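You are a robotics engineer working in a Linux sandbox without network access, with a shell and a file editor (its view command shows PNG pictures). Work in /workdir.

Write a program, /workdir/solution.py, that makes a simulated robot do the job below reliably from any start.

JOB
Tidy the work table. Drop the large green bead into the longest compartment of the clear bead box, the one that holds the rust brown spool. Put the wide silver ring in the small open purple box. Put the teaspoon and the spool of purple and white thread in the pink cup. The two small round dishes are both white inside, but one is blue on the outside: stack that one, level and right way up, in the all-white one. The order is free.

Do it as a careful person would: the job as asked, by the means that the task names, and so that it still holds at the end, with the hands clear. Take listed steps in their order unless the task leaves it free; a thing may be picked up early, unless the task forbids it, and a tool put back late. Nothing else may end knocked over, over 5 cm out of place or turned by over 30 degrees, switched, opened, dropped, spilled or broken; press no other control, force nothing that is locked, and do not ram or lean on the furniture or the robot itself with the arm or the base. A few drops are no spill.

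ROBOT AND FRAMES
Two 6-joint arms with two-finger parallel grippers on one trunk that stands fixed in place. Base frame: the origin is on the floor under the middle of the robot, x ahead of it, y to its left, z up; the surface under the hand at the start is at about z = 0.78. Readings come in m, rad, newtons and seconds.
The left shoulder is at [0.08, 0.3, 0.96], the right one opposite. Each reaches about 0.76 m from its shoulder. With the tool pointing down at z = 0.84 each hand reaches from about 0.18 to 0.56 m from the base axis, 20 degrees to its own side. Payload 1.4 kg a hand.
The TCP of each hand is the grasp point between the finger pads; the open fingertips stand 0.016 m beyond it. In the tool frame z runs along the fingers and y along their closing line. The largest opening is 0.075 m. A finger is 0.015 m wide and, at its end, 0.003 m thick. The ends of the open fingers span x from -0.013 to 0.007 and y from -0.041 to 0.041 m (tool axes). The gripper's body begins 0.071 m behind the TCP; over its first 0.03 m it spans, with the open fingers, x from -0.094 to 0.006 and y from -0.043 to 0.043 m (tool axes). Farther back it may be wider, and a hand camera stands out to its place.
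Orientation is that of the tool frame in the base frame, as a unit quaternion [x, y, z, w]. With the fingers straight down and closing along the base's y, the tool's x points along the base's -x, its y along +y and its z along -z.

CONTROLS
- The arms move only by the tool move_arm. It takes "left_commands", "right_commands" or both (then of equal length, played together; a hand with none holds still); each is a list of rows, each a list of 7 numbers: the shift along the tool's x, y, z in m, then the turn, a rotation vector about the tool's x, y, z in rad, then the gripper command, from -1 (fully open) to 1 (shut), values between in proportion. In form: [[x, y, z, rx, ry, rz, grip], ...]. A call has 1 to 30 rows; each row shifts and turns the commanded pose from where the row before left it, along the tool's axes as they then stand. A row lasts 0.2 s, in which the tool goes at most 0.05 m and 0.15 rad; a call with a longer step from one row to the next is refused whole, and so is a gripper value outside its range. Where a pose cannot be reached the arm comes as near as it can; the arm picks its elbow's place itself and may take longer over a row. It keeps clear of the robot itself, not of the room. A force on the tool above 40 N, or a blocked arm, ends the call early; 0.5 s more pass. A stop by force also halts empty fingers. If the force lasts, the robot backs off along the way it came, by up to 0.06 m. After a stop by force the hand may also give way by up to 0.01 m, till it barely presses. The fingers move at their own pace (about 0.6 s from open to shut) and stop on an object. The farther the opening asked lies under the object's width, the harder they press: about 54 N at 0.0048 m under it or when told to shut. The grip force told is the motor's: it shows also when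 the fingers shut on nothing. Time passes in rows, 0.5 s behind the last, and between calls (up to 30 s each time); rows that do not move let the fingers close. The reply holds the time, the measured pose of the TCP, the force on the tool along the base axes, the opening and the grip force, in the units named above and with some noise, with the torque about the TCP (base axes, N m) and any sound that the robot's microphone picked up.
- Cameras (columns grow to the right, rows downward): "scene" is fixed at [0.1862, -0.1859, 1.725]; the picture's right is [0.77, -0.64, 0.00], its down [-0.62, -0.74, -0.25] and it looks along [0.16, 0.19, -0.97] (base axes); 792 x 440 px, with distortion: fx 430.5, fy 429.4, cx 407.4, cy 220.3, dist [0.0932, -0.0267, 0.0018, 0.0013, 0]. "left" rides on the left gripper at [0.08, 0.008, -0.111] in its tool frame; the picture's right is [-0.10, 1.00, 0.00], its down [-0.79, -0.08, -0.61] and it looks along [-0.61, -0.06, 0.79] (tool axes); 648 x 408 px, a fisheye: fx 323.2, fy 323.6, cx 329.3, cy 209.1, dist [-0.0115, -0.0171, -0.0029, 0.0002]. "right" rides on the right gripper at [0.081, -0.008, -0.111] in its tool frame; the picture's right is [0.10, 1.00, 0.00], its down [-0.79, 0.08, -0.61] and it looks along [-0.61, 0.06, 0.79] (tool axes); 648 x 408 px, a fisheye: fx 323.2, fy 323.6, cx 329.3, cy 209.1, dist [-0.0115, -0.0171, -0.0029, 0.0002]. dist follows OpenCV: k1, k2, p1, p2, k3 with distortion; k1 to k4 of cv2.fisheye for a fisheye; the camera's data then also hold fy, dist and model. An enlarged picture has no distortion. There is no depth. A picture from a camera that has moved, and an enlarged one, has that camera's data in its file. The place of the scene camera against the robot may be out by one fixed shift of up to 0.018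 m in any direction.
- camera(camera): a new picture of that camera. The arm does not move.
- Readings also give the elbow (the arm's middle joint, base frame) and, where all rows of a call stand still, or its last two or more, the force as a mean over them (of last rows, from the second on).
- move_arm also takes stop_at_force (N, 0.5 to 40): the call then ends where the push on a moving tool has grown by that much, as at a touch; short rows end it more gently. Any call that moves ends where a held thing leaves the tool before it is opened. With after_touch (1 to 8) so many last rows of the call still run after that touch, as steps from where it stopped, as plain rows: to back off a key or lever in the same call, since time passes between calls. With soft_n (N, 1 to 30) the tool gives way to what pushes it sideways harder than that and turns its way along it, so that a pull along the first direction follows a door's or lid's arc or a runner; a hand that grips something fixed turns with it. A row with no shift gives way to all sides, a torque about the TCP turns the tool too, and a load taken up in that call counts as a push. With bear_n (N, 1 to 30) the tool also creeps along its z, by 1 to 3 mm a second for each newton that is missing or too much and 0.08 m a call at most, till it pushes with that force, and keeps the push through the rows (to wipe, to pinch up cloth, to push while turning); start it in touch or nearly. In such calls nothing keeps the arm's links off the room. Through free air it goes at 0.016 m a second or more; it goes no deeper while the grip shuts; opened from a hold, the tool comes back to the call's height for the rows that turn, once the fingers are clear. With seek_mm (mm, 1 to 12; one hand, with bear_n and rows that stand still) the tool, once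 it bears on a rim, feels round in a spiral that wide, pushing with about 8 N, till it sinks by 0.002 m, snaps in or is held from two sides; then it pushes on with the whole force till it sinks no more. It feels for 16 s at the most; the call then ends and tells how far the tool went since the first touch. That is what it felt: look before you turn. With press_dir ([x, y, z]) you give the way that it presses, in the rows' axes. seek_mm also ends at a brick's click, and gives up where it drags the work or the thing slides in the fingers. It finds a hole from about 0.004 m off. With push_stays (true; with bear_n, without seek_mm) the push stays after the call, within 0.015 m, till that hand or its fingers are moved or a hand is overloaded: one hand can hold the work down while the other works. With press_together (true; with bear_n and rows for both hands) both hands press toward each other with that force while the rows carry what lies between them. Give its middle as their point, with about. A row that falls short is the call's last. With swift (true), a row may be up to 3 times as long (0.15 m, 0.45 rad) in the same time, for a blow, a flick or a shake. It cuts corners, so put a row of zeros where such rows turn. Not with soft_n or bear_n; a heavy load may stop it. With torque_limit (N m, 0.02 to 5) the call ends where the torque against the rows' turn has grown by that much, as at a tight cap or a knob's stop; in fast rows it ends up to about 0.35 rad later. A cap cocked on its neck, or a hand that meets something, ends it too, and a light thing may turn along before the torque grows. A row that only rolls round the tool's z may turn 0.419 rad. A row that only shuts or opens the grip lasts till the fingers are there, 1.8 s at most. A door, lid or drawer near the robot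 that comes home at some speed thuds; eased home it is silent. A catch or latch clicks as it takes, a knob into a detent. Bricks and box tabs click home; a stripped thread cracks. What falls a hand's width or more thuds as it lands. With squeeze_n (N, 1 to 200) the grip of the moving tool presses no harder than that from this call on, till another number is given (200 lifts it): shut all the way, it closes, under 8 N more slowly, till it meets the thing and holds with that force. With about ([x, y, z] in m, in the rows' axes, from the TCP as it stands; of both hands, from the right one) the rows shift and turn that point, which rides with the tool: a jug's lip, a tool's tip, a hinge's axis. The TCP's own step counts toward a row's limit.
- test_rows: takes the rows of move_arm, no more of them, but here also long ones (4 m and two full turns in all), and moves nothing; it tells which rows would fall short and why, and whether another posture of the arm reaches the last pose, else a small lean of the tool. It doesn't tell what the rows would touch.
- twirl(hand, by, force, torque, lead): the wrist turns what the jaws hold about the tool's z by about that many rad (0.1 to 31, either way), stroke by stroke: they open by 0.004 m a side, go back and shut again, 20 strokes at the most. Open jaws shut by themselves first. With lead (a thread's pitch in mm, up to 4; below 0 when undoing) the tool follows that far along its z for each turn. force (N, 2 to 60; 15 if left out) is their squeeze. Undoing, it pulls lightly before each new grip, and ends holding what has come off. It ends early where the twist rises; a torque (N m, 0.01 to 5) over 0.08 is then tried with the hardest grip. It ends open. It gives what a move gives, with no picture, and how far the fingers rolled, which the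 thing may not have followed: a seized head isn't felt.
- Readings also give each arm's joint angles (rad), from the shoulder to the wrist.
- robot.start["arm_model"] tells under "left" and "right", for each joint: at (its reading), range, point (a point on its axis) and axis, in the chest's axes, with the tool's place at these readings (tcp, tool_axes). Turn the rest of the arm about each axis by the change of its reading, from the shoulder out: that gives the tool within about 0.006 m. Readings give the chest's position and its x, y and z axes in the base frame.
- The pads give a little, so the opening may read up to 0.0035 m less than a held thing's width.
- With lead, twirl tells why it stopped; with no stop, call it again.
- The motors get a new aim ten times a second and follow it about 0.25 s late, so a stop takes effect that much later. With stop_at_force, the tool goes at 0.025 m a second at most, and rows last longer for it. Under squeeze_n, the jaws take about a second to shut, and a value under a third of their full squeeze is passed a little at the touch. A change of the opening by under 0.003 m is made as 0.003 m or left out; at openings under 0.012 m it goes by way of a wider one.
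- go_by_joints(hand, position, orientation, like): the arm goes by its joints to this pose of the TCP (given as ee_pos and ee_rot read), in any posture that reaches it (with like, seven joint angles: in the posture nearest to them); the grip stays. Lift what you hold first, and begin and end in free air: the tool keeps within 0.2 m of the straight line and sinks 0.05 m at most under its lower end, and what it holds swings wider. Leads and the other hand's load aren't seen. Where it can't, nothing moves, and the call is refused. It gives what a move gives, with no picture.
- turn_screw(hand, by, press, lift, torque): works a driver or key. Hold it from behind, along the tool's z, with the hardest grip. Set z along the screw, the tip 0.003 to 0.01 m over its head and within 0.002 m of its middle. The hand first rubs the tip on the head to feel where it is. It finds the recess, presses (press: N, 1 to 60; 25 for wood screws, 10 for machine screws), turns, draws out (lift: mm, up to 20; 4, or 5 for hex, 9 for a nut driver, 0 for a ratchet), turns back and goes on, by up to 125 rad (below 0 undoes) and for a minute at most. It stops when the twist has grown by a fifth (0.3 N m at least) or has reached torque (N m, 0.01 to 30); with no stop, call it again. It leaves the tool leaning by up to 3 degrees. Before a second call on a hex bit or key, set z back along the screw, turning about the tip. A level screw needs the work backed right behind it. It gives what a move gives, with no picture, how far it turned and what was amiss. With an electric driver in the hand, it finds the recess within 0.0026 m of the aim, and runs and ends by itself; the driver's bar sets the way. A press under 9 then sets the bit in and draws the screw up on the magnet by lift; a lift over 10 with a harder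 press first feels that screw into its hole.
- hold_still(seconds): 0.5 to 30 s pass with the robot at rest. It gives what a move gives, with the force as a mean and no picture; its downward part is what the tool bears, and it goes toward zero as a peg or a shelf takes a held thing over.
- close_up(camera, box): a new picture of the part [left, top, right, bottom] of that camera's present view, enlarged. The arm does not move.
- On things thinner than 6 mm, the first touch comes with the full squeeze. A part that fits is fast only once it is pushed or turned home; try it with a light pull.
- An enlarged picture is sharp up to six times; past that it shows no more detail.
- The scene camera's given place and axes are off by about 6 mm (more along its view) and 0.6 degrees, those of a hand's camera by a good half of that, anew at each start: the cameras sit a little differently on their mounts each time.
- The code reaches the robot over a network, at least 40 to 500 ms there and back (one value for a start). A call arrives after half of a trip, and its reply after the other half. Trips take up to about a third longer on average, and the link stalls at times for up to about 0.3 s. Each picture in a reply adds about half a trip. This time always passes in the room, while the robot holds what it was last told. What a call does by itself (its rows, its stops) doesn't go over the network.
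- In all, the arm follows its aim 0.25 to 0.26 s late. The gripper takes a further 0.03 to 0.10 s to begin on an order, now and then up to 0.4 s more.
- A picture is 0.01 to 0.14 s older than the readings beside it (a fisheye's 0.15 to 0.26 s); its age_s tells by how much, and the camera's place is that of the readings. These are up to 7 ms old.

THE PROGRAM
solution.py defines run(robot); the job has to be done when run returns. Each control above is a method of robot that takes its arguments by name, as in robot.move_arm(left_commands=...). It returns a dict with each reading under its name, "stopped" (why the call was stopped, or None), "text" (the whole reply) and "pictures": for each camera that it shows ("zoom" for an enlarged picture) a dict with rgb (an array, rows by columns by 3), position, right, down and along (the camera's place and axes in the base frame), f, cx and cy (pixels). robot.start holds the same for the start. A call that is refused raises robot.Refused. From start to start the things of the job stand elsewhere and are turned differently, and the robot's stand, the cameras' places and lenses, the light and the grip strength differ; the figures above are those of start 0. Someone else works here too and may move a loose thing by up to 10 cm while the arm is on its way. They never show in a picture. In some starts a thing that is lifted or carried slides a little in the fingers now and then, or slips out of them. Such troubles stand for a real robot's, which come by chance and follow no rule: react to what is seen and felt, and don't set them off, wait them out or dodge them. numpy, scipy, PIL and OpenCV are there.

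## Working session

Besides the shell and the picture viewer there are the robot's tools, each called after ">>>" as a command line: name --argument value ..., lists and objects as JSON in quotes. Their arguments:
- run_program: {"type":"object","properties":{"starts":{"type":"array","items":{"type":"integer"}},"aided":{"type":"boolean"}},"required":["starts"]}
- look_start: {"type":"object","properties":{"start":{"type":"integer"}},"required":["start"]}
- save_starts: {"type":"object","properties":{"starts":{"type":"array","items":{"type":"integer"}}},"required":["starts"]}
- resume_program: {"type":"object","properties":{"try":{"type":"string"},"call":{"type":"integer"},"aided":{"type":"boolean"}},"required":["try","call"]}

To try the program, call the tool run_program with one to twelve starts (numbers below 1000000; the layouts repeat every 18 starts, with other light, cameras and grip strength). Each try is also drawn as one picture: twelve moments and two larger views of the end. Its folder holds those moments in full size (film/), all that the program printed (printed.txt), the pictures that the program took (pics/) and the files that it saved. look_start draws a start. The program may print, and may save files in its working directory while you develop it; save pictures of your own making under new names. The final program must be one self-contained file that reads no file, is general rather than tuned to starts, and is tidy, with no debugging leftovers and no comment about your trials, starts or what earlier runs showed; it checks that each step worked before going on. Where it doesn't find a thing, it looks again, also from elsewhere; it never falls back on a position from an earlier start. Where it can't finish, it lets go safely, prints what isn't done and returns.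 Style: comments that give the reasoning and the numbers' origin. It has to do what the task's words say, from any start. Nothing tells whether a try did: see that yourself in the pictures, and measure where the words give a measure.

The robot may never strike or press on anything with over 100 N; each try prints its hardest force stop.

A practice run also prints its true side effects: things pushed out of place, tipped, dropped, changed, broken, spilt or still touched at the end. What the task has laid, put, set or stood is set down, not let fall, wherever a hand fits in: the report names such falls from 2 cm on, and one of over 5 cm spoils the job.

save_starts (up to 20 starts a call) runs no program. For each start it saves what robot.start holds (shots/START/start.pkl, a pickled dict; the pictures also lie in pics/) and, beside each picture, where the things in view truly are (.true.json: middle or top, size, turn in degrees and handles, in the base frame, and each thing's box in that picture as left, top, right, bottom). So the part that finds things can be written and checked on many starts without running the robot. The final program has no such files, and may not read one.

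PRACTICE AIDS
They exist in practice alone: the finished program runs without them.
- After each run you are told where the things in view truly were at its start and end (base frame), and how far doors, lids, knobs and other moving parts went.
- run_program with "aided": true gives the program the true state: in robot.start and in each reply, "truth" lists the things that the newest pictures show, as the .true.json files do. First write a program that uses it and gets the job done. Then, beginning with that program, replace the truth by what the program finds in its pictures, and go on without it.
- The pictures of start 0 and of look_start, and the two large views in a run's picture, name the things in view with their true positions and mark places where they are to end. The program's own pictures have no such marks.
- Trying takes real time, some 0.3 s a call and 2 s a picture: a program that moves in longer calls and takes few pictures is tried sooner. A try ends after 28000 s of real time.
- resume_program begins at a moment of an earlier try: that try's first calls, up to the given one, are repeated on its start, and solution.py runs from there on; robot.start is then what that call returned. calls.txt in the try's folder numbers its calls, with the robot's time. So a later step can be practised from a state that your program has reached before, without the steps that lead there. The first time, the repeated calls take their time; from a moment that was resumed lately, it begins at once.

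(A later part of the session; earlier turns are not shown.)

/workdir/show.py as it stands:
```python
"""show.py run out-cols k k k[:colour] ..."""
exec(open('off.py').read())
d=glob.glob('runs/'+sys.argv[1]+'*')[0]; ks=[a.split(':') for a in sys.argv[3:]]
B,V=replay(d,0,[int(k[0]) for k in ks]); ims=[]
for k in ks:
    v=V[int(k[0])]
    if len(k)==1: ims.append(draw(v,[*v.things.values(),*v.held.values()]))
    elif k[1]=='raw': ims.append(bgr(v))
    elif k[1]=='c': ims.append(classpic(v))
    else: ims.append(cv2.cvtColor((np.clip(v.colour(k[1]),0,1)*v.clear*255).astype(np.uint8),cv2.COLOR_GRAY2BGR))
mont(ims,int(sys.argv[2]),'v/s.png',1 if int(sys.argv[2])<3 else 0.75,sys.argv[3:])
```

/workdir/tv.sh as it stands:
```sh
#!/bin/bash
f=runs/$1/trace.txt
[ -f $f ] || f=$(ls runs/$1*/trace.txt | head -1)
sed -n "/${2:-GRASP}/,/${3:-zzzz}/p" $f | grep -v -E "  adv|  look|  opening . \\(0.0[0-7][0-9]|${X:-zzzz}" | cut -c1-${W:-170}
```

>>> run_program --starts '[64,65,66,67,68,69,70,71,79]' --aided true

```text
start 64: the program ran to its end; ended at 710 s after 308 calls; force stops 1, the hardest at 40 N; side effects: none; picture: runs/028_start64/film.png
truly, at the start (base frame, m): large green ceramic bead middle [0.442, 0.18, 0.787], turned -60.0 degrees; long cell of the bead box top [0.71, 0.05, 0.786], turned -90.0 degrees; wide silver ring middle [0.403, 0.137, 0.783], turned 86.0 degrees; flat bracelet box middle [0.501, 0.07, 0.793], turned 99.0 degrees; bead spoon middle [0.342, -0.063, 0.787], turned 59.0 degrees; weighing cup middle [0.507, -0.152, 0.818], turned -177.0 degrees; spool of purple and white waxed thread middle [0.35, -0.205, 0.799], turned 20.0 degrees; dish for finished pieces middle [0.708, -0.235, 0.814], turned -90.0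 degrees; trinket dish middle [0.471, -0.345, 0.792], turned 98.0 degrees; bead scale tare button middle [0.604, -0.29, 0.803], slid to -0.0 (shut 0.0, open 0.002); start key of the ultrasonic cleaner middle [0.633, -0.44, 0.831], slid to -0.0 (shut 0.0, open 0.002); bead scale middle [0.69, -0.235, 0.793], turned -90.0 degrees; silver flower link middle [0.661, 0.157, 0.787], turned -10.0 degrees; silver flower link middle [0.659, 0.149, 0.789], turned -114.0 degrees; start key of the UV lamp middle [0.665, 0.475, 0.869], slid to -0.0 (shut 0.0, open 0.002); silver flower link middle [0.658, 0.135, 0.787], turned -48.0 degrees
truly, at the end (base frame, m): large green ceramic bead middle [0.7, -0.046, 0.795], turned 62.0 degrees; long cell of the bead box top [0.71, 0.05, 0.786], turned -90.0 degrees; wide silver ring middle [0.504, 0.07, 0.786], turned -171.0 degrees; flat bracelet box middle [0.501, 0.07, 0.793], turned 99.0 degrees; bead spoon middle [0.506, -0.122, 0.853], turned -95.0 degrees; weighing cup middle [0.507, -0.152, 0.818], turned -177.0 degrees; spool of purple and white waxed thread middle [0.506, -0.155, 0.829], turned -71.0 degrees; dish for finished pieces middle [0.475, -0.347, 0.803], turned -159.0 degrees; trinket dish middle [0.471, -0.345, 0.792], turned 98.0 degrees; brass bangle middle [0.43, 0.65, 0.784], turned -90.0 degrees; lid middle [0.615, -0.59, 0.874], turned -90.0 degrees; jar of wooden beads middle [0.615, -0.59, 0.829], turned -90.0 degrees; lid middle [0.615, -0.685, 0.874], turned -90.0 degrees; start key of the ultrasonic cleaner middle [0.633, -0.44, 0.831], slid to -0.0 (shut 0.0, open 0.002); jar of turquoise glass beads middle [0.615, -0.685, 0.829], turned -90.0 degrees; start key of the UV lamp middle [0.665, 0.475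, 0.869], slid to -0.0 (shut 0.0, open 0.002)
truly, parts that move: bead scale tare button slides from 0 (shut) to 2 (open) mm: -0 at the start, -0 to -0 on the way, -0 at the end; start key of the ultrasonic cleaner slides from 0 (shut) to 2 (open) mm: -0 at the start, -0 to -0 on the way, -0 at the end; start key of the UV lamp slides from 0 (shut) to 2 (open) mm: -0 at the start, -0 to -0 on the way, -0 at the end; lid of the ultrasonic cleaner turns from 0 (shut) to 102 (open) degrees: -0 at the start, -0 to -0 on the way, -0 at the end
Setback with the blue dish: the blue dish is not where it was.
Setback with the spoon: the right arm was stopped: stopped in row 1 (right hand): the force on the tool passed its limit at 40 N (the readings are from after the stop); the commanded pose is now the measured one.
The bead is in the bead box.
The ring is in the purple box.
The blue dish is in the white dish.
The spool is in the cup.
The spoon is in the cup.
calls 308 cpu 100

start 65: the program did not end by itself; ended at 136 s after 51 calls; force stops 0; side effects: none; picture: runs/028_start65/film.png
truly, at the start (base frame, m): large green ceramic bead middle [0.435, 0.18, 0.787], turned 103.0 degrees; long cell of the bead box top [0.66, 0.15, 0.786], turned -90.0 degrees; wide silver ring middle [0.332, 0.35, 0.783], turned -69.0 degrees; flat bracelet box middle [0.282, 0.105, 0.793], turned -178.0 degrees; bead spoon middle [0.442, 0.049, 0.787], turned 130.0 degrees; weighing cup middle [0.412, -0.141, 0.818], turned 150.0 degrees; spool of purple and white waxed thread middle [0.296, -0.067, 0.799], turned 179.0 degrees; dish for finished pieces middle [0.658, -0.135, 0.814], turned -90.0 degrees; trinket dish middle [0.413, -0.305, 0.792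], turned -87.0 degrees; start key of the ultrasonic cleaner middle [0.583, -0.34, 0.831], slid to -0.0 (shut 0.0, open 0.002); bead scale tare button middle [0.554, -0.19, 0.803], slid to -0.0 (shut 0.0, open 0.002); silver flower link middle [0.609, 0.249, 0.789], turned -114.0 degrees; silver flower link middle [0.608, 0.235, 0.787], turned -48.0 degrees; silver flower link middle [0.619, 0.245, 0.788], turned -70.0 degrees; silver flower link middle [0.622, 0.256, 0.788], turned -42.0 degrees; lid middle [0.565, -0.49, 0.874], turned -90.0 degrees
truly, at the end (base frame, m): large green ceramic bead middle [0.435, 0.18, 0.787], turned 103.0 degrees; long cell of the bead box top [0.66, 0.15, 0.786], turned -90.0 degrees; wide silver ring middle [0.332, 0.35, 0.783], turned -69.0 degrees; flat bracelet box middle [0.282, 0.105, 0.793], turned -178.0 degrees; bead spoon middle [0.442, 0.049, 0.787], turned 130.0 degrees; weighing cup middle [0.412, -0.141, 0.818], turned 150.0 degrees; spool of purple and white waxed thread middle [0.296, -0.067, 0.799], turned 179.0 degrees; dish for finished pieces middle [0.658, -0.135, 0.814], turned -90.0 degrees; trinket dish middle [0.413, -0.305, 0.792], turned -87.0 degrees; silver flower link middle [0.608, 0.235, 0.787], turned -48.0 degrees; silver flower link middle [0.609, 0.249, 0.789], turned -114.0 degrees; pale pink glass bead middle [0.614, 0.117, 0.791], turned -15.0 degrees; pale pink glass bead middle [0.617, 0.103, 0.799], turned 92.0 degrees; silver flower link middle [0.619, 0.245, 0.788], turned -70.0 degrees; pale pink glass bead middle [0.617, 0.093, 0.799], turned -99.0 degrees; pale pink glass bead middle [0.623, 0.113, 0.791], turned -137.0 degrees
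truly, parts that move: start key of the ultrasonic cleaner slides from 0 (shut) to 2 (open) mm: -0 at the start, -0 to -0 on the way, -0 at the end; bead scale tare button slides from 0 (shut) to 2 (open) mm: -0 at the start, -0 to -0 on the way, -0 at the end; lid of the ultrasonic cleaner turns from 0 (shut) to 102 (open) degrees: -0 at the start, -0 to -0 on the way, -0 at the end; start key of the UV lamp slides from 0 (shut) to 2 (open) mm: -0 at the start, -0 to -0 on the way, -0 at the end; tray of the UV lamp slides from 0 (shut) to 92 (open) mm: 0 at the start, 0 to 0 on the way, 0 at the end

start 66: the program ran to its end; ended at 557 s after 259 calls; force stops 0; side effects: none; picture: runs/028_start66/film.png
truly, at the start (base frame, m): large green ceramic bead middle [0.451, 0.171, 0.787], turned -69.0 degrees; long cell of the bead box top [0.61, 0.1, 0.786], turned -90.0 degrees; wide silver ring middle [0.323, 0.247, 0.783], turned -140.0 degrees; flat bracelet box middle [0.355, 0.168, 0.793], turned 62.0 degrees; bead spoon middle [0.372, 0.057, 0.787], turned -171.0 degrees; weighing cup middle [0.407, -0.092, 0.818], turned -142.0 degrees; spool of purple and white waxed thread middle [0.279, -0.033, 0.799], turned 144.0 degrees; dish for finished pieces middle [0.608, -0.185, 0.814], turned -90.0 degrees; trinket dish middle [0.369, -0.382, 0.792], turned 109.0 degrees; bead scale tare button middle [0.504, -0.24, 0.803], slid to -0.0 (shut 0.0, open 0.002); start key of the ultrasonic cleaner middle [0.533, -0.39, 0.831], slid to -0.0 (shut 0.0, open 0.002); silver flower link middle [0.561, 0.207, 0.787], turned -10.0 degrees; silver flower link middle [0.559, 0.199, 0.789], turned -114.0 degrees; silver flower link middle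 [0.572, 0.206, 0.788], turned -42.0 degrees; silver flower link middle [0.558, 0.185, 0.787], turned -48.0 degrees; silver flower link middle [0.569, 0.195, 0.788], turned -70.0 degrees
truly, at the end (base frame, m): large green ceramic bead middle [0.614, 0.057, 0.793], turned 9.0 degrees; long cell of the bead box top [0.61, 0.1, 0.786], turned -90.0 degrees; wide silver ring middle [0.322, 0.141, 0.786], turned -109.0 degrees; flat bracelet box middle [0.322, 0.14, 0.793], turned 60.0 degrees; bead spoon middle [0.396, -0.119, 0.853], turned 80.0 degrees; weighing cup middle [0.407, -0.092, 0.818], turned -142.0 degrees; spool of purple and white waxed thread middle [0.41, -0.09, 0.829], turned 78.0 degrees; dish for finished pieces middle [0.37, -0.378, 0.803], turned -49.0 degrees; trinket dish middle [0.369, -0.382, 0.792], turned 108.0 degrees; lid middle [0.515, -0.54, 0.874], turned -90.0 degrees; lid middle [0.515, -0.635, 0.874], turned -90.0 degrees; jar of wooden beads middle [0.515, -0.54, 0.829], turned -90.0 degrees; jar of turquoise glass beads middle [0.515, -0.635, 0.829], turned -90.0 degrees; start key of the ultrasonic cleaner middle [0.533, -0.39, 0.831], slid to -0.0 (shut 0.0, open 0.002); lid of the ultrasonic cleaner middle [0.629, -0.39, 0.89], turned to -0.0 degrees (shut 0.0, open 102.0); ultrasonic cleaner middle [0.616, -0.39, 0.833], turned -90.0 degrees
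truly, parts that move: bead scale tare button slides from 0 (shut) to 2 (open) mm: -0 at the start, -0 to -0 on the way, -0 at the end; start key of the ultrasonic cleaner slides from 0 (shut) to 2 (open) mm: -0 at the start, -0 to -0 on the way, -0 at the end; lid of the ultrasonic cleaner turns from 0 (shut) to 102 (open) degrees: -0 at the start, -0 to -0 on the way, -0 at the end; start key of the UV lamp slides from 0 (shut) to 2 (open) mm: -0 at the start, -0 to -0 on the way, -0 at the end; tray of the UV lamp slides from 0 (shut) to 92 (open) mm: 0 at the start, 0 to 0 on the way, 0 at the end
The bead is in the bead box.
The ring is in the purple box.
The blue dish is in the white dish.
The spool is in the cup.
The spoon is in the cup.
calls 259 cpu 102

start 67: the program ran to its end; ended at 709 s after 397 calls; force stops 0; side effects: none; picture: runs/028_start67/film.png
truly, at the start (base frame, m): large green ceramic bead middle [0.592, 0.038, 0.787], turned 128.0 degrees; long cell of the bead box top [0.76, 0.1, 0.786], turned -90.0 degrees; wide silver ring middle [0.583, 0.325, 0.783], turned 5.0 degrees; flat bracelet box middle [0.433, 0.162, 0.793], turned 172.0 degrees; bead spoon middle [0.436, 0.055, 0.787], turned -20.0 degrees; weighing cup middle [0.494, -0.125, 0.818], turned -9.0 degrees; spool of purple and white waxed thread middle [0.399, -0.017, 0.799], turned -176.0 degrees; dish for finished pieces middle [0.758, -0.185, 0.814], turned -90.0 degrees; trinket dish middle [0.463, -0.292, 0.792], turned -112.0 degrees; bead scale tare button middle [0.654, -0.24, 0.803], slid to -0.0 (shut 0.0, open 0.002); start key of the ultrasonic cleaner middle [0.683, -0.39, 0.831], slid to -0.0 (shut 0.0, open 0.002); silver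 flower link middle [0.709, 0.199, 0.789], turned -114.0 degrees; silver flower link middle [0.708, 0.185, 0.787], turned -48.0 degrees; silver flower link middle [0.722, 0.206, 0.788], turned -42.0 degrees; silver flower link middle [0.719, 0.195, 0.788], turned -70.0 degrees; lid middle [0.665, -0.54, 0.874], turned -90.0 degrees
truly, at the end (base frame, m): large green ceramic bead middle [0.715, 0.053, 0.804], turned 71.0 degrees; long cell of the bead box top [0.76, 0.1, 0.786], turned -90.0 degrees; wide silver ring middle [0.432, 0.162, 0.786], turned -14.0 degrees; flat bracelet box middle [0.433, 0.162, 0.793], turned 171.0 degrees; bead spoon middle [0.531, -0.125, 0.85], turned -180.0 degrees; weighing cup middle [0.494, -0.125, 0.818], turned -9.0 degrees; spool of purple and white waxed thread middle [0.488, -0.125, 0.829], turned 178.0 degrees; dish for finished pieces middle [0.467, -0.293, 0.803], turned -85.0 degrees; trinket dish middle [0.462, -0.292, 0.792], turned -112.0 degrees; brass bangle middle [0.48, 0.7, 0.784], turned -90.0 degrees; lid middle [0.665, -0.54, 0.874], turned -90.0 degrees; lid middle [0.665, -0.635, 0.874], turned -90.0 degrees; jar of wooden beads middle [0.665, -0.54, 0.829], turned -90.0 degrees
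truly, parts that move: bead scale tare button slides from 0 (shut) to 2 (open) mm: -0 at the start, -0 to -0 on the way, -0 at the end; start key of the ultrasonic cleaner slides from 0 (shut) to 2 (open) mm: -0 at the start, -0 to -0 on the way, -0 at the end; lid of the ultrasonic cleaner turns from 0 (shut) to 102 (open) degrees: -0 at the start, -0 to -0 on the way, -0 at the end; start key of the UV lamp slides from 0 (shut) to 2 (open) mm: -0 at the start, -0 to -0 on the way, -0 at the end; tray of the UV lamp slides from 0 (shut) to 92 (open) mm: 0 at the start, 0 to 0 on the way, 0 at the end
Setback with the bead: it is not seen to rest in the bead box.
Setback with the blue dish: the right arm was stopped: stopped in row 4 (right hand): the held thing left the tool; the commanded pose is now the measured one.
Not done: the bead in the bead box; it is nowhere to be seen.
The ring is in the purple box.
The blue dish is in the white dish.
The spool is in the cup.
The spoon is in the cup.
calls 397 cpu 128

start 68: the program ran to its end; ended at 503 s after 270 calls; force stops 0; side effects: none; picture: runs/028_start68/film.png
truly, at the start (base frame, m): large green ceramic bead middle [0.487, 0.258, 0.787], turned 49.0 degrees; long cell of the bead box top [0.71, 0.1, 0.786], turned -90.0 degrees; wide silver ring middle [0.481, 0.342, 0.783], turned -96.0 degrees; flat bracelet box middle [0.368, 0.238, 0.793], turned -141.0 degrees; bead spoon middle [0.333, 0.055, 0.787], turned -116.0 degrees; weighing cup middle [0.504, -0.018, 0.818], turned 162.0 degrees; spool of purple and white waxed thread middle [0.342, -0.162, 0.799], turned -157.0 degrees; dish for finished pieces middle [0.708, -0.185, 0.814], turned -90.0 degrees; trinket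 dish middle [0.41, -0.343, 0.792], turned -133.0 degrees; bead scale tare button middle [0.604, -0.24, 0.803], slid to -0.0 (shut 0.0, open 0.002); start key of the ultrasonic cleaner middle [0.633, -0.39, 0.831], slid to -0.0 (shut 0.0, open 0.002); silver flower link middle [0.659, 0.199, 0.789], turned -114.0 degrees; silver flower link middle [0.658, 0.185, 0.787], turned -48.0 degrees; silver flower link middle [0.672, 0.206, 0.788], turned -42.0 degrees; silver flower link middle [0.669, 0.195, 0.788], turned -70.0 degrees; lid middle [0.615, -0.54, 0.874], turned -90.0 degrees
truly, at the end (base frame, m): large green ceramic bead middle [0.708, 0.082, 0.795], turned -106.0 degrees; long cell of the bead box top [0.71, 0.1, 0.786], turned -90.0 degrees; wide silver ring middle [0.367, 0.239, 0.786], turned -44.0 degrees; flat bracelet box middle [0.368, 0.238, 0.793], turned -141.0 degrees; bead spoon middle [0.534, -0.038, 0.851], turned 142.0 degrees; weighing cup middle [0.505, -0.019, 0.818], turned 162.0 degrees; spool of purple and white waxed thread middle [0.5, -0.017, 0.829], turned 137.0 degrees; dish for finished pieces middle [0.409, -0.346, 0.803], turned 180.0 degrees; trinket dish middle [0.41, -0.342, 0.792], turned -133.0 degrees; brass bangle middle [0.43, 0.7, 0.784], turned -90.0 degrees; lid middle [0.615, -0.54, 0.874], turned -90.0 degrees; lid middle [0.615, -0.635, 0.874], turned -90.0 degrees; jar of wooden beads middle [0.615, -0.54, 0.829], turned -90.0 degrees; jar of turquoise glass beads middle [0.615, -0.635, 0.829], turned -90.0 degrees; start key of the ultrasonic cleaner middle [0.633, -0.39, 0.831], slid to -0.0 (shut 0.0, open 0.002); start key of the UV lamp middle [0.665, 0.525, 0.869], slid to -0.0 (shut 0.0, open 0.002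)
truly, parts that move: bead scale tare button slides from 0 (shut) to 2 (open) mm: -0 at the start, -0 to -0 on the way, -0 at the end; start key of the ultrasonic cleaner slides from 0 (shut) to 2 (open) mm: -0 at the start, -0 to -0 on the way, -0 at the end; lid of the ultrasonic cleaner turns from 0 (shut) to 102 (open) degrees: -0 at the start, -0 to -0 on the way, -0 at the end; start key of the UV lamp slides from 0 (shut) to 2 (open) mm: -0 at the start, -0 to -0 on the way, -0 at the end; tray of the UV lamp slides from 0 (shut) to 92 (open) mm: 0 at the start, 0 to 0 on the way, 0 at the end
The bead is in the bead box.
The ring is in the purple box.
The blue dish is in the white dish.
The spool is in the cup.
The spoon is in the cup.
calls 270 cpu 101

start 69: the program did not end by itself; ended at 128 s after 60 calls; force stops 0; side effects: none; picture: runs/028_start69/film.png
truly, at the start (base frame, m): large green ceramic bead middle [0.514, 0.074, 0.787], turned -24.0 degrees; long cell of the bead box top [0.71, 0.1, 0.786], turned -90.0 degrees; wide silver ring middle [0.378, 0.309, 0.783], turned 52.0 degrees; flat bracelet box middle [0.395, 0.224, 0.793], turned 94.0 degrees; bead spoon middle [0.47, 0.104, 0.787], turned -90.0 degrees; weighing cup middle [0.386, 0.006, 0.818], turned 154.0 degrees; spool of purple and white waxed thread middle [0.423, -0.129, 0.799], turned 178.0 degrees; dish for finished pieces middle [0.708, -0.185, 0.814], turned -90.0 degrees; trinket dish middle [0.374, -0.335, 0.792], turned 14.0 degrees; bead scale tare button middle [0.604, -0.24, 0.803], slid to -0.0 (shut 0.0, open 0.002); start key of the ultrasonic cleaner middle [0.633, -0.39, 0.831], slid to -0.0 (shut 0.0, open 0.002);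 silver flower link middle [0.661, 0.207, 0.787], turned -10.0 degrees; silver flower link middle [0.659, 0.199, 0.789], turned -114.0 degrees; silver flower link middle [0.658, 0.185, 0.787], turned -48.0 degrees; silver flower link middle [0.672, 0.206, 0.788], turned -42.0 degrees; silver flower link middle [0.669, 0.195, 0.788], turned -70.0 degrees
truly, at the end (base frame, m): large green ceramic bead middle [0.535, 0.12, 0.787], turned -25.0 degrees; long cell of the bead box top [0.71, 0.1, 0.786], turned -90.0 degrees; wide silver ring middle [0.378, 0.309, 0.783], turned 52.0 degrees; flat bracelet box middle [0.395, 0.224, 0.793], turned 94.0 degrees; bead spoon middle [0.47, 0.104, 0.787], turned -90.0 degrees; weighing cup middle [0.386, 0.006, 0.818], turned 154.0 degrees; spool of purple and white waxed thread middle [0.423, -0.129, 0.799], turned 178.0 degrees; dish for finished pieces middle [0.708, -0.185, 0.814], turned -90.0 degrees; trinket dish middle [0.374, -0.335, 0.792], turned 14.0 degrees; pink thread end middle [0.601, 0.163, 0.784]; silver moon charm middle [0.657, 0.147, 0.787], turned -40.0 degrees; silver moon charm middle [0.661, 0.131, 0.787], turned 50.0 degrees; silver moon charm middle [0.658, 0.153, 0.789], turned 5.0 degrees; silver moon charm middle [0.663, 0.153, 0.791], turned -65.0 degrees; silver moon charm middle [0.669, 0.141, 0.79], turned -125.0 degrees; silver moon charm middle [0.659, 0.163, 0.787], turned -28.0 degrees
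truly, parts that move: bead scale tare button slides from 0 (shut) to 2 (open) mm: -0 at the start, -0 to -0 on the way, -0 at the end; start key of the ultrasonic cleaner slides from 0 (shut) to 2 (open) mm: -0 at the start, -0 to -0 on the way, -0 at the end; lid of the ultrasonic cleaner turns from 0 (shut) to 102 (open) degrees: -0 at the start, -0 to -0 on the way, -0 at the end; start key of the UV lamp slides from 0 (shut) to 2 (open) mm: -0 at the start, -0 to -0 on the way, -0 at the end
Setback with the bead: the bead is not where it was.

start 70: the program ran to its end; ended at 2185 s after 1308 calls; force stops 0; side effects: cup was pushed out of place; dish was pushed out of place; scale was pushed out of place; picture: runs/028_start70/film.png
truly, at the start (base frame, m): large green ceramic bead middle [0.383, -0.016, 0.787], turned -50.0 degrees; long cell of the bead box top [0.61, 0.05, 0.786], turned -90.0 degrees; wide silver ring middle [0.324, 0.167, 0.783], turned -6.0 degrees; flat bracelet box middle [0.244, 0.176, 0.793], turned -98.0 degrees; bead spoon middle [0.228, 0.013, 0.787], turned 84.0 degrees; weighing cup middle [0.371, -0.103, 0.818], turned 13.0 degrees; spool of purple and white waxed thread middle [0.259, -0.117, 0.799], turned 135.0 degrees; dish for finished pieces middle [0.608, -0.235, 0.814], turned -90.0 degrees; trinket dish middle [0.26, -0.262, 0.792], turned 37.0 degrees; bead scale tare button middle [0.504, -0.29, 0.803], slid to -0.0 (shut 0.0, open 0.002); bead scale middle [0.59, -0.235, 0.793], turned -90.0 degrees; silver flower link middle [0.561, 0.157, 0.787], turned -10.0 degrees; silver flower link middle [0.559, 0.149, 0.789], turned -114.0 degrees; start key of the UV lamp middle [0.565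, 0.475, 0.869], slid to -0.0 (shut 0.0, open 0.002); silver flower link middle [0.572, 0.156, 0.788], turned -42.0 degrees; silver flower link middle [0.558, 0.135, 0.787], turned -48.0 degrees
truly, at the end (base frame, m): large green ceramic bead middle [0.618, -0.01, 0.793], turned -127.0 degrees; long cell of the bead box top [0.61, 0.05, 0.786], turned -90.0 degrees; wide silver ring middle [0.245, 0.174, 0.786], turned -22.0 degrees; flat bracelet box middle [0.244, 0.176, 0.793], turned -98.0 degrees; bead spoon middle [0.229, -0.263, 0.853], turned 66.0 degrees; weighing cup middle [0.224, -0.279, 0.818], turned 22.0 degrees; spool of purple and white waxed thread middle [0.222, -0.285, 0.829], turned 79.0 degrees; dish for finished pieces middle [0.351, -0.296, 0.792], turned -110.0 degrees; trinket dish middle [0.352, -0.293, 0.803], turned 5.0 degrees; lid middle [0.515, -0.59, 0.874], turned -90.0 degrees; jar of wooden beads middle [0.515, -0.59, 0.829], turned -90.0 degrees; start key of the ultrasonic cleaner middle [0.533, -0.44, 0.831], slid to -0.0 (shut 0.0, open 0.002); lid middle [0.515, -0.685, 0.874], turned -90.0 degrees; jar of turquoise glass beads middle [0.515, -0.685, 0.829], turned -90.0 degrees; lid of the ultrasonic cleaner middle [0.629, -0.44, 0.89], turned to -0.0 degrees (shut 0.0, open 102.0); ultrasonic cleaner middle [0.616, -0.44, 0.833], turned -90.0 degrees
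truly, parts that move: bead scale tare button slides from 0 (shut) to 2 (open) mm: -0 at the start, -0 to -0 on the way, -0 at the end; start key of the UV lamp slides from 0 (shut) to 2 (open) mm: -0 at the start, -0 to -0 on the way, -0 at the end; lid of the ultrasonic cleaner turns from 0 (shut) to 102 (open) degrees: -0 at the start, -0 to -0 on the way, -0 at the end; start key of the ultrasonic cleaner slides from 0 (shut) to 2 (open) mm: -0 at the start, -0 to -0 on the way, -0 at the end; tray of the UV lamp slides from 0 (shut) to 92 (open) mm: 0 at the start, 0 to 0 on the way, 0 at the end; lever of the embossing press turns from 0 (shut) to 76 (open) degrees: -0 at the start, -0 to -0 on the way, -0 at the end
Setback with the blue dish: the blue dish cannot be put down as it is held.
Setback: the right arm was stopped: stopped in row 8 (right hand): the held thing left the tool; the commanded pose is now the measured one.
Setback with the blue dish: the blue dish cannot be put down as it is held.
Setback with the blue dish: the blue dish cannot be put down as it is held.
Setback with the blue dish: the blue dish cannot be put down as it is held.
Setback with the blue dish: the blue dish cannot be put down as it is held.
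Setback with the spool: the right arm was stopped: stopped in row 8 (right hand): the held thing left the tool; the commanded pose is now the measured one.
Setback with the spool: it is not seen to rest in the cup.
Setback with the spool: the right arm was stopped: stopped in row 6 (right hand): the held thing left the tool; the commanded pose is now the measured one.
Setback with the spool: the spool cannot be put down as it is held.
Setback with the spool: the spool cannot be put down as it is held.
Setback with the blue dish: it is not seen to rest in the white dish.
Setback with the spool: it is not seen to rest in the cup.
The bead is in the bead box.
The ring is in the purple box.
The blue dish is in the white dish.
The spool is in the cup.
The spoon is in the cup.
calls 1308 cpu 285

start 71: the program ran to its end; ended at 586 s after 263 calls; force stops 0; side effects: none; picture: runs/028_start71/film.png
truly, at the start (base frame, m): large green ceramic bead middle [0.557, 0.214, 0.787], turned 175.0 degrees; long cell of the bead box top [0.76, 0.1, 0.786], turned -90.0 degrees; wide silver ring middle [0.508, 0.235, 0.783], turned 111.0 degrees; flat bracelet box middle [0.405, 0.16, 0.793], turned 103.0 degrees; bead spoon middle [0.419, 0.067, 0.787], turned 180.0 degrees; weighing cup middle [0.461, -0.023, 0.818], turned -165.0 degrees; spool of purple and white waxed thread middle [0.459, -0.134, 0.799], turned 87.0 degrees; dish for finished pieces middle [0.758, -0.185, 0.814], turned -90.0 degrees; trinket dish middle [0.474, -0.33, 0.792], turned 62.0 degrees; bead scale tare button middle [0.654, -0.24, 0.803], slid to -0.0 (shut 0.0, open 0.002); start key of the ultrasonic cleaner middle [0.683, -0.39, 0.831], slid to -0.0 (shut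 0.0, open 0.002); silver flower link middle [0.709, 0.199, 0.789], turned -114.0 degrees; silver flower link middle [0.708, 0.185, 0.787], turned -48.0 degrees; silver flower link middle [0.722, 0.206, 0.788], turned -42.0 degrees; lid middle [0.665, -0.54, 0.874], turned -90.0 degrees; jar of wooden beads middle [0.665, -0.54, 0.829], turned -90.0 degrees
truly, at the end (base frame, m): large green ceramic bead middle [0.766, 0.056, 0.793], turned 43.0 degrees; long cell of the bead box top [0.76, 0.1, 0.786], turned -90.0 degrees; wide silver ring middle [0.404, 0.163, 0.786], turned 141.0 degrees; flat bracelet box middle [0.405, 0.16, 0.793], turned 103.0 degrees; bead spoon middle [0.49, -0.042, 0.851], turned 140.0 degrees; weighing cup middle [0.461, -0.023, 0.818], turned -165.0 degrees; spool of purple and white waxed thread middle [0.455, -0.022, 0.829], turned 125.0 degrees; dish for finished pieces middle [0.475, -0.331, 0.803], turned -143.0 degrees; trinket dish middle [0.472, -0.328, 0.792], turned 64.0 degrees; brass bangle middle [0.48, 0.7, 0.784], turned -90.0 degrees; lid middle [0.665, -0.54, 0.874], turned -90.0 degrees; lid middle [0.665, -0.635, 0.874], turned -90.0 degrees; jar of wooden beads middle [0.665, -0.54, 0.829], turned -90.0 degrees
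truly, parts that move: bead scale tare button slides from 0 (shut) to 2 (open) mm: -0 at the start, -0 to -0 on the way, -0 at the end; start key of the ultrasonic cleaner slides from 0 (shut) to 2 (open) mm: -0 at the start, -0 to -0 on the way, -0 at the end; start key of the UV lamp slides from 0 (shut) to 2 (open) mm: -0 at the start, -0 to -0 on the way, -0 at the end; lid of the ultrasonic cleaner turns from 0 (shut) to 102 (open) degrees: -0 at the start, -0 to -0 on the way, -0 at the end
The bead is in the bead box.
The ring is in the purple box.
The blue dish is in the white dish.
The spool is in the cup.
The spoon is in the cup.
calls 263 cpu 95

start 79: the program did not end by itself; ended at 81 s after 48 calls; force stops 0; side effects: none; picture: runs/028_start79/film.png
truly, at the start (base frame, m): large green ceramic bead middle [0.592, 0.144, 0.787], turned 160.0 degrees; long cell of the bead box top [0.76, 0.2, 0.786], turned -90.0 degrees; wide silver ring middle [0.515, 0.29, 0.783], turned 28.0 degrees; flat bracelet box middle [0.5, 0.206, 0.793], turned 108.0 degrees; bead spoon middle [0.364, 0.226, 0.787], turned 94.0 degrees; weighing cup middle [0.423, 0.039, 0.818], turned 104.0 degrees; spool of purple and white waxed thread middle [0.537, -0.048, 0.799], turned -37.0 degrees; dish for finished pieces middle [0.758, -0.085, 0.814], turned -90.0 degrees; trinket dish middle [0.497, -0.232, 0.792], turned 66.0 degrees; start key of the ultrasonic cleaner middle [0.683, -0.29, 0.831], slid to -0.0 (shut 0.0, open 0.002); lid middle [0.665, -0.44, 0.874], turned -90.0 degrees; jar of wooden beads middle [0.665, -0.44, 0.829], turned -90.0 degrees; bead scale tare button middle [0.654, -0.14, 0.803], slid to -0.0 (shut 0.0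, open 0.002); silver flower link middle [0.708, 0.285, 0.787], turned -48.0 degrees; silver flower link middle [0.709, 0.299, 0.789], turned -114.0 degrees; silver flower link middle [0.719, 0.295, 0.788], turned -70.0 degrees
truly, at the end (base frame, m): large green ceramic bead middle [0.592, 0.144, 0.787], turned 160.0 degrees; long cell of the bead box top [0.76, 0.2, 0.786], turned -90.0 degrees; wide silver ring middle [0.515, 0.29, 0.783], turned 28.0 degrees; flat bracelet box middle [0.5, 0.206, 0.793], turned 108.0 degrees; bead spoon middle [0.364, 0.226, 0.787], turned 94.0 degrees; weighing cup middle [0.423, 0.039, 0.818], turned 104.0 degrees; spool of purple and white waxed thread middle [0.537, -0.048, 0.799], turned -37.0 degrees; dish for finished pieces middle [0.758, -0.085, 0.814], turned -90.0 degrees; trinket dish middle [0.497, -0.232, 0.792], turned 66.0 degrees; brass bangle middle [0.48, 0.8, 0.784], turned -90.0 degrees; lid middle [0.665, -0.535, 0.874], turned -90.0 degrees; lid middle [0.665, -0.44, 0.874], turned -90.0 degrees; jar of turquoise glass beads middle [0.665, -0.535, 0.829], turned -90.0 degrees; jar of wooden beads middle [0.665, -0.44, 0.829], turned -90.0 degrees
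truly, parts that move: start key of the ultrasonic cleaner slides from 0 (shut) to 2 (open) mm: -0 at the start, -0 to -0 on the way, -0 at the end; bead scale tare button slides from 0 (shut) to 2 (open) mm: -0 at the start, -0 to -0 on the way, -0 at the end; lid of the ultrasonic cleaner turns from 0 (shut) to 102 (open) degrees: -0 at the start, -0 to -0 on the way, -0 at the end
```

```bash
cd /workdir; free -m; for s in 65 69 79; do echo == $s; ls runs/028_start$s; cat runs/028_start$s/printed.txt | tail -5; tail -3 runs/028_start$s/calls.txt; tail -3 runs/028_start$s/trace.txt | cut -c1-200; done; dmesg 2>/dev/null | tail -5; cat /sys/fs/cgroup/memory.events /sys/fs/cgroup/memory.peak /sys/fs/cgroup/memory.max 2>/dev/null; ls -la --time-style=full-iso runs/028_*/trace.txt runs/028_*/bench.pkl
```

```text
               total        used        free      shared  buff/cache   available
Mem:            3984         353        3643          13         215        3630
Swap:              0           0           0
== 65
bench.pkl
calls.txt
film
film.png
pics
printed.txt
solution.py
trace.txt
49 119.5 s move_arm
50 119.9 s test_rows
51 136.0 s move_arm
 48 p22  88.4 survey ring [0.333 0.351 0.784] c0.76 s1.00 err(1.0 1.3 1.5)
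 48 p22  88.4 GRASP bead -5 left [0.435 0.183 0.797] h0 t0 camz+111 cpu5
 49 p22 119.5   opening l (0.036,) 0.036 0.1 [0.2522 0.5278 0.982 ]
== 69
bench.pkl
calls.txt
film
film.png
pics
printed.txt
solution.py
trace.txt
Setback with the bead: the bead is not where it was.
58 122.0 s move_arm
59 122.2 s test_rows
60 127.6 s move_arm
 55 p24 115.1 follow_up True bead [0.54  0.119 0.787] c0.94 s1.00 err(4.5 -0.7 0.0)
 55 p24 115.1 SETBACK in take the bead is not where it was
 58 p24 122.0 find_again bead
== 79
calls.txt
film
film.png
pics
printed.txt
solution.py
trace.txt
46 77.2 s move_arm
47 77.4 s camera
48 80.9 s move_arm
-rw-r--r-- 1 agent agent 650650 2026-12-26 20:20:22.568998175 +0000 runs/028_start64/bench.pkl
-rw-r--r-- 1 agent agent  15869 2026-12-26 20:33:10.625060204 +0000 runs/028_start64/trace.txt
-rw-r--r-- 1 agent agent 650650 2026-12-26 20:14:33.623620763 +0000 runs/028_start65/bench.pkl
-rw-r--r-- 1 agent agent    873 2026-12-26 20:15:01.197020386 +0000 runs/028_start65/trace.txt
-rw-r--r-- 1 agent agent 650650 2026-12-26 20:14:49.679600086 +0000 runs/028_start66/bench.pkl
-rw-r--r-- 1 agent agent  14521 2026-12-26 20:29:53.261052991 +0000 runs/028_start66/trace.txt
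-rw-r--r-- 1 agent agent 650650 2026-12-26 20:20:09.191202992 +0000 runs/028_start67/bench.pkl
-rw-r--r-- 1 agent agent  17501 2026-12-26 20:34:50.249063845 +0000 runs/028_start67/trace.txt
-rw-r--r-- 1 agent agent 650650 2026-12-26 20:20:06.329031539 +0000 runs/028_start68/bench.pkl
-rw-r--r-- 1 agent agent  13971 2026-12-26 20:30:18.377053909 +0000 runs/028_start68/trace.txt
-rw-r--r-- 1 agent agent 650650 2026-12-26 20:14:15.917361499 +0000 runs/028_start69/bench.pkl
-rw-r--r-- 1 agent agent   1283 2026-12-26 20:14:59.741020333 +0000 runs/028_start69/trace.txt
-rw-r--r-- 1 agent agent 650650 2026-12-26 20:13:12.007051728 +0000 runs/028_start70/bench.pkl
-rw-r--r-- 1 agent agent  72756 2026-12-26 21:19:00.161160698 +0000 runs/028_start70/trace.txt
-rw-r--r-- 1 agent agent 650650 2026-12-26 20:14:45.119013088 +0000 runs/028_start71/bench.pkl
-rw-r--r-- 1 agent agent  13929 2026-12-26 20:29:45.545052709 +0000 runs/028_start71/trace.txt
-rw-r--r-- 1 agent agent      0 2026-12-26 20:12:37.425015132 +0000 runs/028_start79/trace.txt
```

```bash
cd /workdir && grep survey runs/028_start70/trace.txt; W=175 X="prospect" ./tv.sh 028_start70 "GRASP blue" | head -90
```

```text
 48 p22  77.2 survey cup [ 0.37  -0.104  0.818] c0.90 s1.00 err(-0.9 -0.6 -0.5)
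 48 p22  77.2 survey purple box [0.242 0.179 0.793] c0.86 s1.00 err(-2.0 2.9 0.0) 0
 48 p22  77.2 survey bead box [0.61  0.05  0.784] c0.77 s0.99 err(-0.4 -0.2 -2.0) 0
 48 p22  77.2 survey bead [ 0.382 -0.016  0.787] c0.93 s1.00 err(-0.6 0.3 0.0)
 48 p22  77.2 survey spool [ 0.258 -0.116  0.799] c0.85 s1.00 err(-1.5 0.5 0.0) -1
 48 p22  77.2 survey blue dish [ 0.606 -0.237  0.828] c0.88 s1.00 err(-2.5 -1.6 13.9)
 48 p22  77.2 survey white dish [ 0.259 -0.261  0.792] c0.85 s1.00 err(-1.2 0.6 0.0)
 48 p22  77.2 survey spoon [0.227 0.015 0.787] c0.57 s1.00 err(-0.8 2.0 0.2) 1
 48 p22  77.2 survey ring [0.324 0.168 0.784] c0.67 s1.00 err(-0.2 0.6 1.5)
118 p36 243.3 GRASP blue dish 10 right [ 0.548 -0.233  0.825] h0 t48 camz+74 cpu0
119 p36 244.3   opening r (0.02,) 0.0199 0.0 [ 0.248  -0.5062  0.9816]
122 p37 248.7 follow_up True blue dish [ 0.604 -0.235  0.828] c0.91 s1.00 err(-4.2 -0.3 14.4)
126 p38 254.6 follow_up True blue dish [ 0.603 -0.236  0.825] c0.91 s0.91 err(-5.1 -0.7 11.4)
131 p38 263.4   opening r (0.0, 45) 0.0111 44.9 [ 0.548  -0.231   0.8246]
132 p38 265.5 PLACE blue dish 4 [ 0.269 -0.318  0.815] h105 t48 camz+74 low0.794 held (-4.7 40.4 40.3) [-0.    0.67  0.74] [-0.    0.74 -0.67] c0.00 open 0.0109 (0.5 -3.4 37.5
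135 p39 272.0 HOLD unseen blue dish
135 p39 272.0 follow_up True white dish [ 0.258 -0.262  0.792] c0.65 s0.97 err(-2.1 0.1 0.0)
135 p39 272.0 PLACE blue dish -0 [ 0.268 -0.318  0.815] h105 t48 camz+74 low0.794 held (-4.7 40.4 40.3) [-0.    0.67  0.74] [-0.    0.74 -0.67] c0.00 open 0.0109 (-3.0 5.2 42.
138 p39 278.4 BLOCKED r (2.9 -5.7 -12.4) lead (-3.5 4.8 3.2) z0.8523 F [ 1. -0.  4.]
140 p39 281.5 PLACE blue dish 1 [ 0.268 -0.318  0.815] h105 t48 camz+74 low0.794 held (-4.7 40.4 40.3) [-0.    0.67  0.74] [-0.    0.74 -0.67] c0.00 open 0.0109 (-2.0 3.6 43.0
143 p40 283.1 HOLD unseen blue dish
143 p40 283.1 follow_up True white dish [ 0.258 -0.262  0.792] c0.51 s0.98 err(-1.5 0.1 0.0)
143 p40 283.1 PLACE blue dish 1 [ 0.268 -0.318  0.815] h105 t48 camz+74 low0.794 held (-4.7 40.4 40.3) [-0.    0.67  0.74] [-0.    0.74 -0.67] c0.00 open 0.0109 (-1.9 2.8 42.9
145 p40 287.6 BLOCKED r (3.9 -4.9 -12.7) lead (-4.2 4.6 2.8) z0.8526 F [-1.  1.  3.]
147 p40 291.3 PLACE blue dish -1 [ 0.275 -0.316  0.815] h112 t48 camz+74 low0.794 held (-4.7 40.4 40.3) [-0.    0.67  0.74] [-0.    0.74 -0.67] c0.00 open 0.0109 (-1.8 4.0 43.
150 p41 293.0 HOLD unseen blue dish
150 p41 293.0 follow_up True white dish [ 0.257 -0.262  0.792] c0.51 s1.00 err(-2.1 0.1 0.0)
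150 p41 293.0 PLACE blue dish -1 [ 0.274 -0.316  0.815] h112 t48 camz+74 low0.794 held (-4.7 40.4 40.3) [-0.    0.67  0.74] [-0.    0.74 -0.67] c0.00 open 0.0109 (-2.3 3.7 43.
152 p41 297.1 BLOCKED r (5.1 -5.8 -12.4) lead (-3.1 5.2 2.2) z0.8523 F [-1. -0.  3.]
154 p41 300.3 PLACE blue dish -3 [ 0.274 -0.316  0.815] h112 t48 camz+74 low0.794 held (-4.7 40.4 40.3) [-0.    0.67  0.74] [-0.    0.74 -0.67] c0.00 open 0.0109 (-2.0 2.5 44.
157 p42 301.7 HOLD unseen blue dish
157 p42 301.7 follow_up True white dish [ 0.255 -0.262  0.792] c0.49 s0.98 err(-1.8 -0.5 0.0)
157 p42 301.7 PLACE blue dish -3 [ 0.273 -0.316  0.815] h112 t48 camz+74 low0.794 held (-4.7 40.4 40.3) [-0.    0.67  0.74] [-0.    0.74 -0.67] c0.00 open 0.0109 (-2.4 3.7 43.
159 p42 306.7 BLOCKED r (7.6 -6.2 -12.1) lead (-4.8 5.3 3.9) z0.8520 F [-0.  1.  3.]
161 p42 309.9 PLACE blue dish -5 [ 0.273 -0.316  0.815] h112 t48 camz+74 low0.794 held (-4.7 40.4 40.3) [-0.    0.67  0.74] [-0.    0.74 -0.67] c0.00 open 0.0109 (-2.1 2.2 42.
164 p43 311.3 HOLD unseen blue dish
164 p43 311.3 follow_up True white dish [ 0.255 -0.261  0.792] c0.54 s0.98 err(-2.0 0.2 0.0)
164 p43 311.3 PLACE blue dish -5 [ 0.272 -0.315  0.815] h112 t48 camz+74 low0.794 held (-4.7 40.4 40.3) [-0.    0.67  0.74] [-0.    0.74 -0.67] c0.00 open 0.0109 (-1.9 4.0 44.
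166 p43 315.6 BLOCKED r (7.0 -6.2 -12.5) lead (-4.9 5.4 2.8) z0.8524 F [-0. -0.  2.]
168 p43 318.7 PLACE blue dish -6 [ 0.267 -0.205  0.815] h-97 t48 camz+74 low0.794 held (-4.7 40.4 40.3) [-0.    0.67  0.74] [-0.    0.74 -0.67] c0.00 open 0.0109 (-1.9 4.2 43.
171 p44 324.0 HOLD unseen blue dish
171 p44 324.0 NOTICED white dish [ 0.265 -0.241  0.792] c0.69 s1.00 err(-1.9 0.2 0.0)
171 p44 324.0 follow_up True white dish [ 0.265 -0.241  0.792] c0.69 s1.00 err(-1.9 0.2 0.0)
171 p44 324.0 PLACE blue dish -20 [ 0.277 -0.185  0.815] h-97 t48 camz+74 low0.794 held (-4.7 40.4 40.3) [-0.    0.67  0.74] [-0.    0.74 -0.67] c0.00 open 0.0106 (9.1 -6.4 50
171 p44 324.0 PLACE blue dish -4 [ 0.275 -0.297  0.815] h105 t48 camz+74 low0.794 held (-4.7 40.4 40.3) [-0.    0.67  0.74] [-0.    0.74 -0.67] c0.00 open 0.0106 (9.1 -6.4 50.
174 p45 332.6 HOLD unseen blue dish
174 p45 332.6 follow_up False white dish [ 0.265 -0.241  0.792] c0.02 s0.98 err(-152.9 6.2 0.0)
174 p45 332.6 find_again white dish
182 p47 347.7 found True white dish [ 0.417 -0.248  0.792] c0.92 s0.97 err(-0.9 -0.6 0.0)
184 p47 355.0 PLACE blue dish 6 [ 0.365 -0.272  0.815] h29 t48 camz+74 low0.794 held (-4.7 40.4 40.3) [-0.    0.67  0.74] [-0.    0.74 -0.67] c0.00 open 0.0106 (16.2 39.6 34.2
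187 p48 358.8 HOLD unseen blue dish
187 p48 358.8 NOTICED white dish [ 0.429 -0.162  0.792] c0.94 s0.78 err(0.9 -0.5 0.0)
187 p48 358.8 follow_up True white dish [ 0.429 -0.162  0.792] c0.94 s0.78 err(0.9 -0.5 0.0)
187 p48 358.8 SETBACK in put the blue dish cannot be put down as it is held
190 p48 365.5 SETBACK in travel the right arm was stopped: stopped in row 8 (right hand): the held thing left the tool; the commanded pose is now the measured one
194 p48 373.1 find_again blue dish
200 p50 382.9 found True blue dish [ 0.479 -0.252  0.808] c0.80 s1.00 err(-1.3 -0.3 12.2)
202 p50 391.3 GRASP blue dish -inf right [ 0.422 -0.263  0.806] h15 t47 camz+75 cpu0
203 p50 392.5   opening r (0.02,) 0.0199 0.0 [ 0.2487 -0.5114  0.9746]
206 p51 396.3 follow_up True blue dish [ 0.478 -0.252  0.809] c0.86 s1.00 err(-2.1 -0.3 13.1)
209 p52 400.9 follow_up True blue dish [ 0.477 -0.253  0.809] c0.78 s0.91 err(-3.2 -0.9 13.1)
214 p52 410.4   opening r (0.0, 45) 0.0111 45.1 [ 0.4225 -0.264   0.8071]
215 p52 412.4 SETBACK in put the blue dish cannot be put down as it is held
231 p54 433.6 RELEASE blue dish [ 0.444 -0.262  0.812] c0.00 s0.00 err(-4.4 -0.0 16.3) low0.787 tilt 1
235 p54 441.2 find_again blue dish
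241 p56 448.3 found True blue dish [ 0.445 -0.262  0.806] c0.82 s1.00 err(-2.4 -0.9 12.0)
243 p56 453.4 GRASP blue dish -inf right [ 0.419 -0.313  0.799] h64 t52 camz+63 cpu0
244 p56 454.5   opening r (0.02,) 0.0199 0.1 [ 0.2503 -0.5047  0.9801]
247 p57 457.5 follow_up True blue dish [ 0.445 -0.261  0.806] c0.82 s1.00 err(-2.5 -0.0 12.1)
251 p58 463.1 follow_up True blue dish [ 0.445 -0.26   0.806] c0.80 s0.92 err(-2.3 1.3 12.2)
255 p58 470.5   opening r (0.0, 45) 0.0118 42.2 [ 0.42   -0.3099  0.8017]
256 p58 472.7 SETBACK in put the blue dish cannot be put down as it is held
266 p60 485.3 RELEASE blue dish [ 0.429 -0.295  0.815] c0.00 s0.00 err(-1.1 1.7 12.7) low0.787 tilt 6
270 p60 492.1 find_again blue dish
276 p62 498.9 found True blue dish [ 0.43  -0.297  0.804] c0.91 s1.00 err(-1.4 -0.9 11.6)
278 p62 504.6 GRASP blue dish -inf right [ 0.386 -0.334  0.799] h46 t49 camz+75 cpu0
279 p62 505.6   opening r (0.02,) 0.0207 0.1 [ 0.2516 -0.5067  0.9796]
282 p63 508.6 follow_up True blue dish [ 0.43  -0.296  0.803] c0.93 s1.00 err(-0.7 -0.2 11.4)
285 p64 513.1 follow_up True blue dish [ 0.431 -0.296  0.804] c0.92 s0.90 err(-0.1 0.2 11.7)
289 p64 520.3   opening r (0.0, 45) 0.0109 45.4 [ 0.3885 -0.332   0.8014]
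290 p64 522.5 SETBACK in put the blue dish cannot be put down as it is held
300 p66 536.1 RELEASE blue dish [ 0.405 -0.323  0.809] c0.00 s0.00 err(0.9 2.1 14.6) low0.784 tilt 4
304 p66 542.9 find_again blue dish
310 p68 549.9 found True blue dish [ 0.402 -0.325  0.803] c0.92 s1.00 err(-0.9 -1.1 11.1)
312 p68 554.3 GRASP blue dish -inf right [ 0.364 -0.368  0.798] h53 t49 camz+73 cpu0
313 p68 555.9   opening r (0.02,) 0.0196 0.1 [ 0.2477 -0.5059  0.9824]
316 p69 558.8 NOTICED blue dish [ 0.372 -0.282  0.804] c0.94 s0.89 err(6.7 -11.3 11.7)
316 p69 558.8 follow_up True blue dish [ 0.371 -0.283  0.804] c0.95 s0.89 err(5.9 -11.8 12.3)
318 p69 563.0 GRASP blue dish -inf right [ 0.352 -0.337  0.8  ] h74 t49 camz+72 cpu0
319 p69 564.0   opening r (0.02,) 0.0196 0.0 [ 0.2519 -0.5067  0.9798]
322 p70 566.9 follow_up True blue dish [ 0.364 -0.269  0.802] c0.91 s1.00 err(-0.8 2.0 10.1)
324 p70 571.6 GRASP blue dish -inf right [ 0.346 -0.323  0.797] h74 t50 camz+71 cpu0
325 p70 572.7   opening r (0.02,) 0.0196 0.1 [ 0.2502 -0.5077  0.9781]
328 p71 576.3 follow_up True blue dish [ 0.365 -0.269  0.802] c0.92 s1.00 err(-0.2 2.1 9.5)
330 p72 580.0 follow_up True blue dish [ 0.365 -0.269  0.803] c0.83 s0.91 err(0.0 2.3 10.9)
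337 p72 591.4   opening r (0.0, 45) 0.0105 38.0 [ 0.348  -0.3216  0.8019]
338 p72 593.4 SETBACK in put the blue dish cannot be put down as it is held
347 p74 604.2 RELEASE blue dish [ 0.354 -0.303  0.809] c0.00 s0.00 err(-1.1 3.5 13.6) low0.784 tilt 3
351 p74 611.0 GRASP spool -1 right [ 0.277 -0.138  0.806] h108 t22 camz+130 cpu3
```

```bash
cd /workdir && python3 show.py 028_start70 2 38 39 40 44 45 48; sed -n '/^126 p38/,/^138 p39/p' runs/028_start70/trace.txt | cut -c1-220
```

```text
126 p38 254.6   look r (-3.6 0.2 -0.7)
126 p38 254.6 follow_up True blue dish [ 0.603 -0.236  0.825] c0.91 s0.91 err(-5.1 -0.7 11.4)
128 p38 258.0   adv r (0.1 0.6 0.1) lead (0.4 0.1 -1.6) z0.8493 F [-1.  1.  1.]
129 p38 260.9   adv r (0.9 -0.6 0.6) lead (2.7 -0.1 -1.7) z0.8300 F [-4.  0.  1.]
130 p38 262.2   adv r (-0.5 -0.3 -0.3) lead (3.2 -0.5 -1.4) z0.8230 F [-3.  0.  1.]
131 p38 263.4   opening r (0.0, 45) 0.0111 44.9 [ 0.548  -0.231   0.8246]
132 p38 265.5 PLACE blue dish 4 [ 0.269 -0.318  0.815] h105 t48 camz+74 low0.794 held (-4.7 40.4 40.3) [-0.    0.67  0.74] [-0.    0.74 -0.67] c0.00 open 0.0109 (0.5 -3.4 37.5)
135 p39 272.0   look r (1.3 0.2 -0.1)
135 p39 272.0 HOLD unseen blue dish
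135 p39 272.0 follow_up True white dish [ 0.258 -0.262  0.792] c0.65 s0.97 err(-2.1 0.1 0.0)
135 p39 272.0 PLACE blue dish -0 [ 0.268 -0.318  0.815] h105 t48 camz+74 low0.794 held (-4.7 40.4 40.3) [-0.    0.67  0.74] [-0.    0.74 -0.67] c0.00 open 0.0109 (-3.0 5.2 42.9)
137 p39 276.3   adv r (-0.3 0.3 0.7) lead (-0.5 4.1 6.3) z0.8742 F [ 0.  1. -4.]
138 p39 278.4 BLOCKED r (2.9 -5.7 -12.4) lead (-3.5 4.8 3.2) z0.8523 F [ 1. -0.  4.]
```

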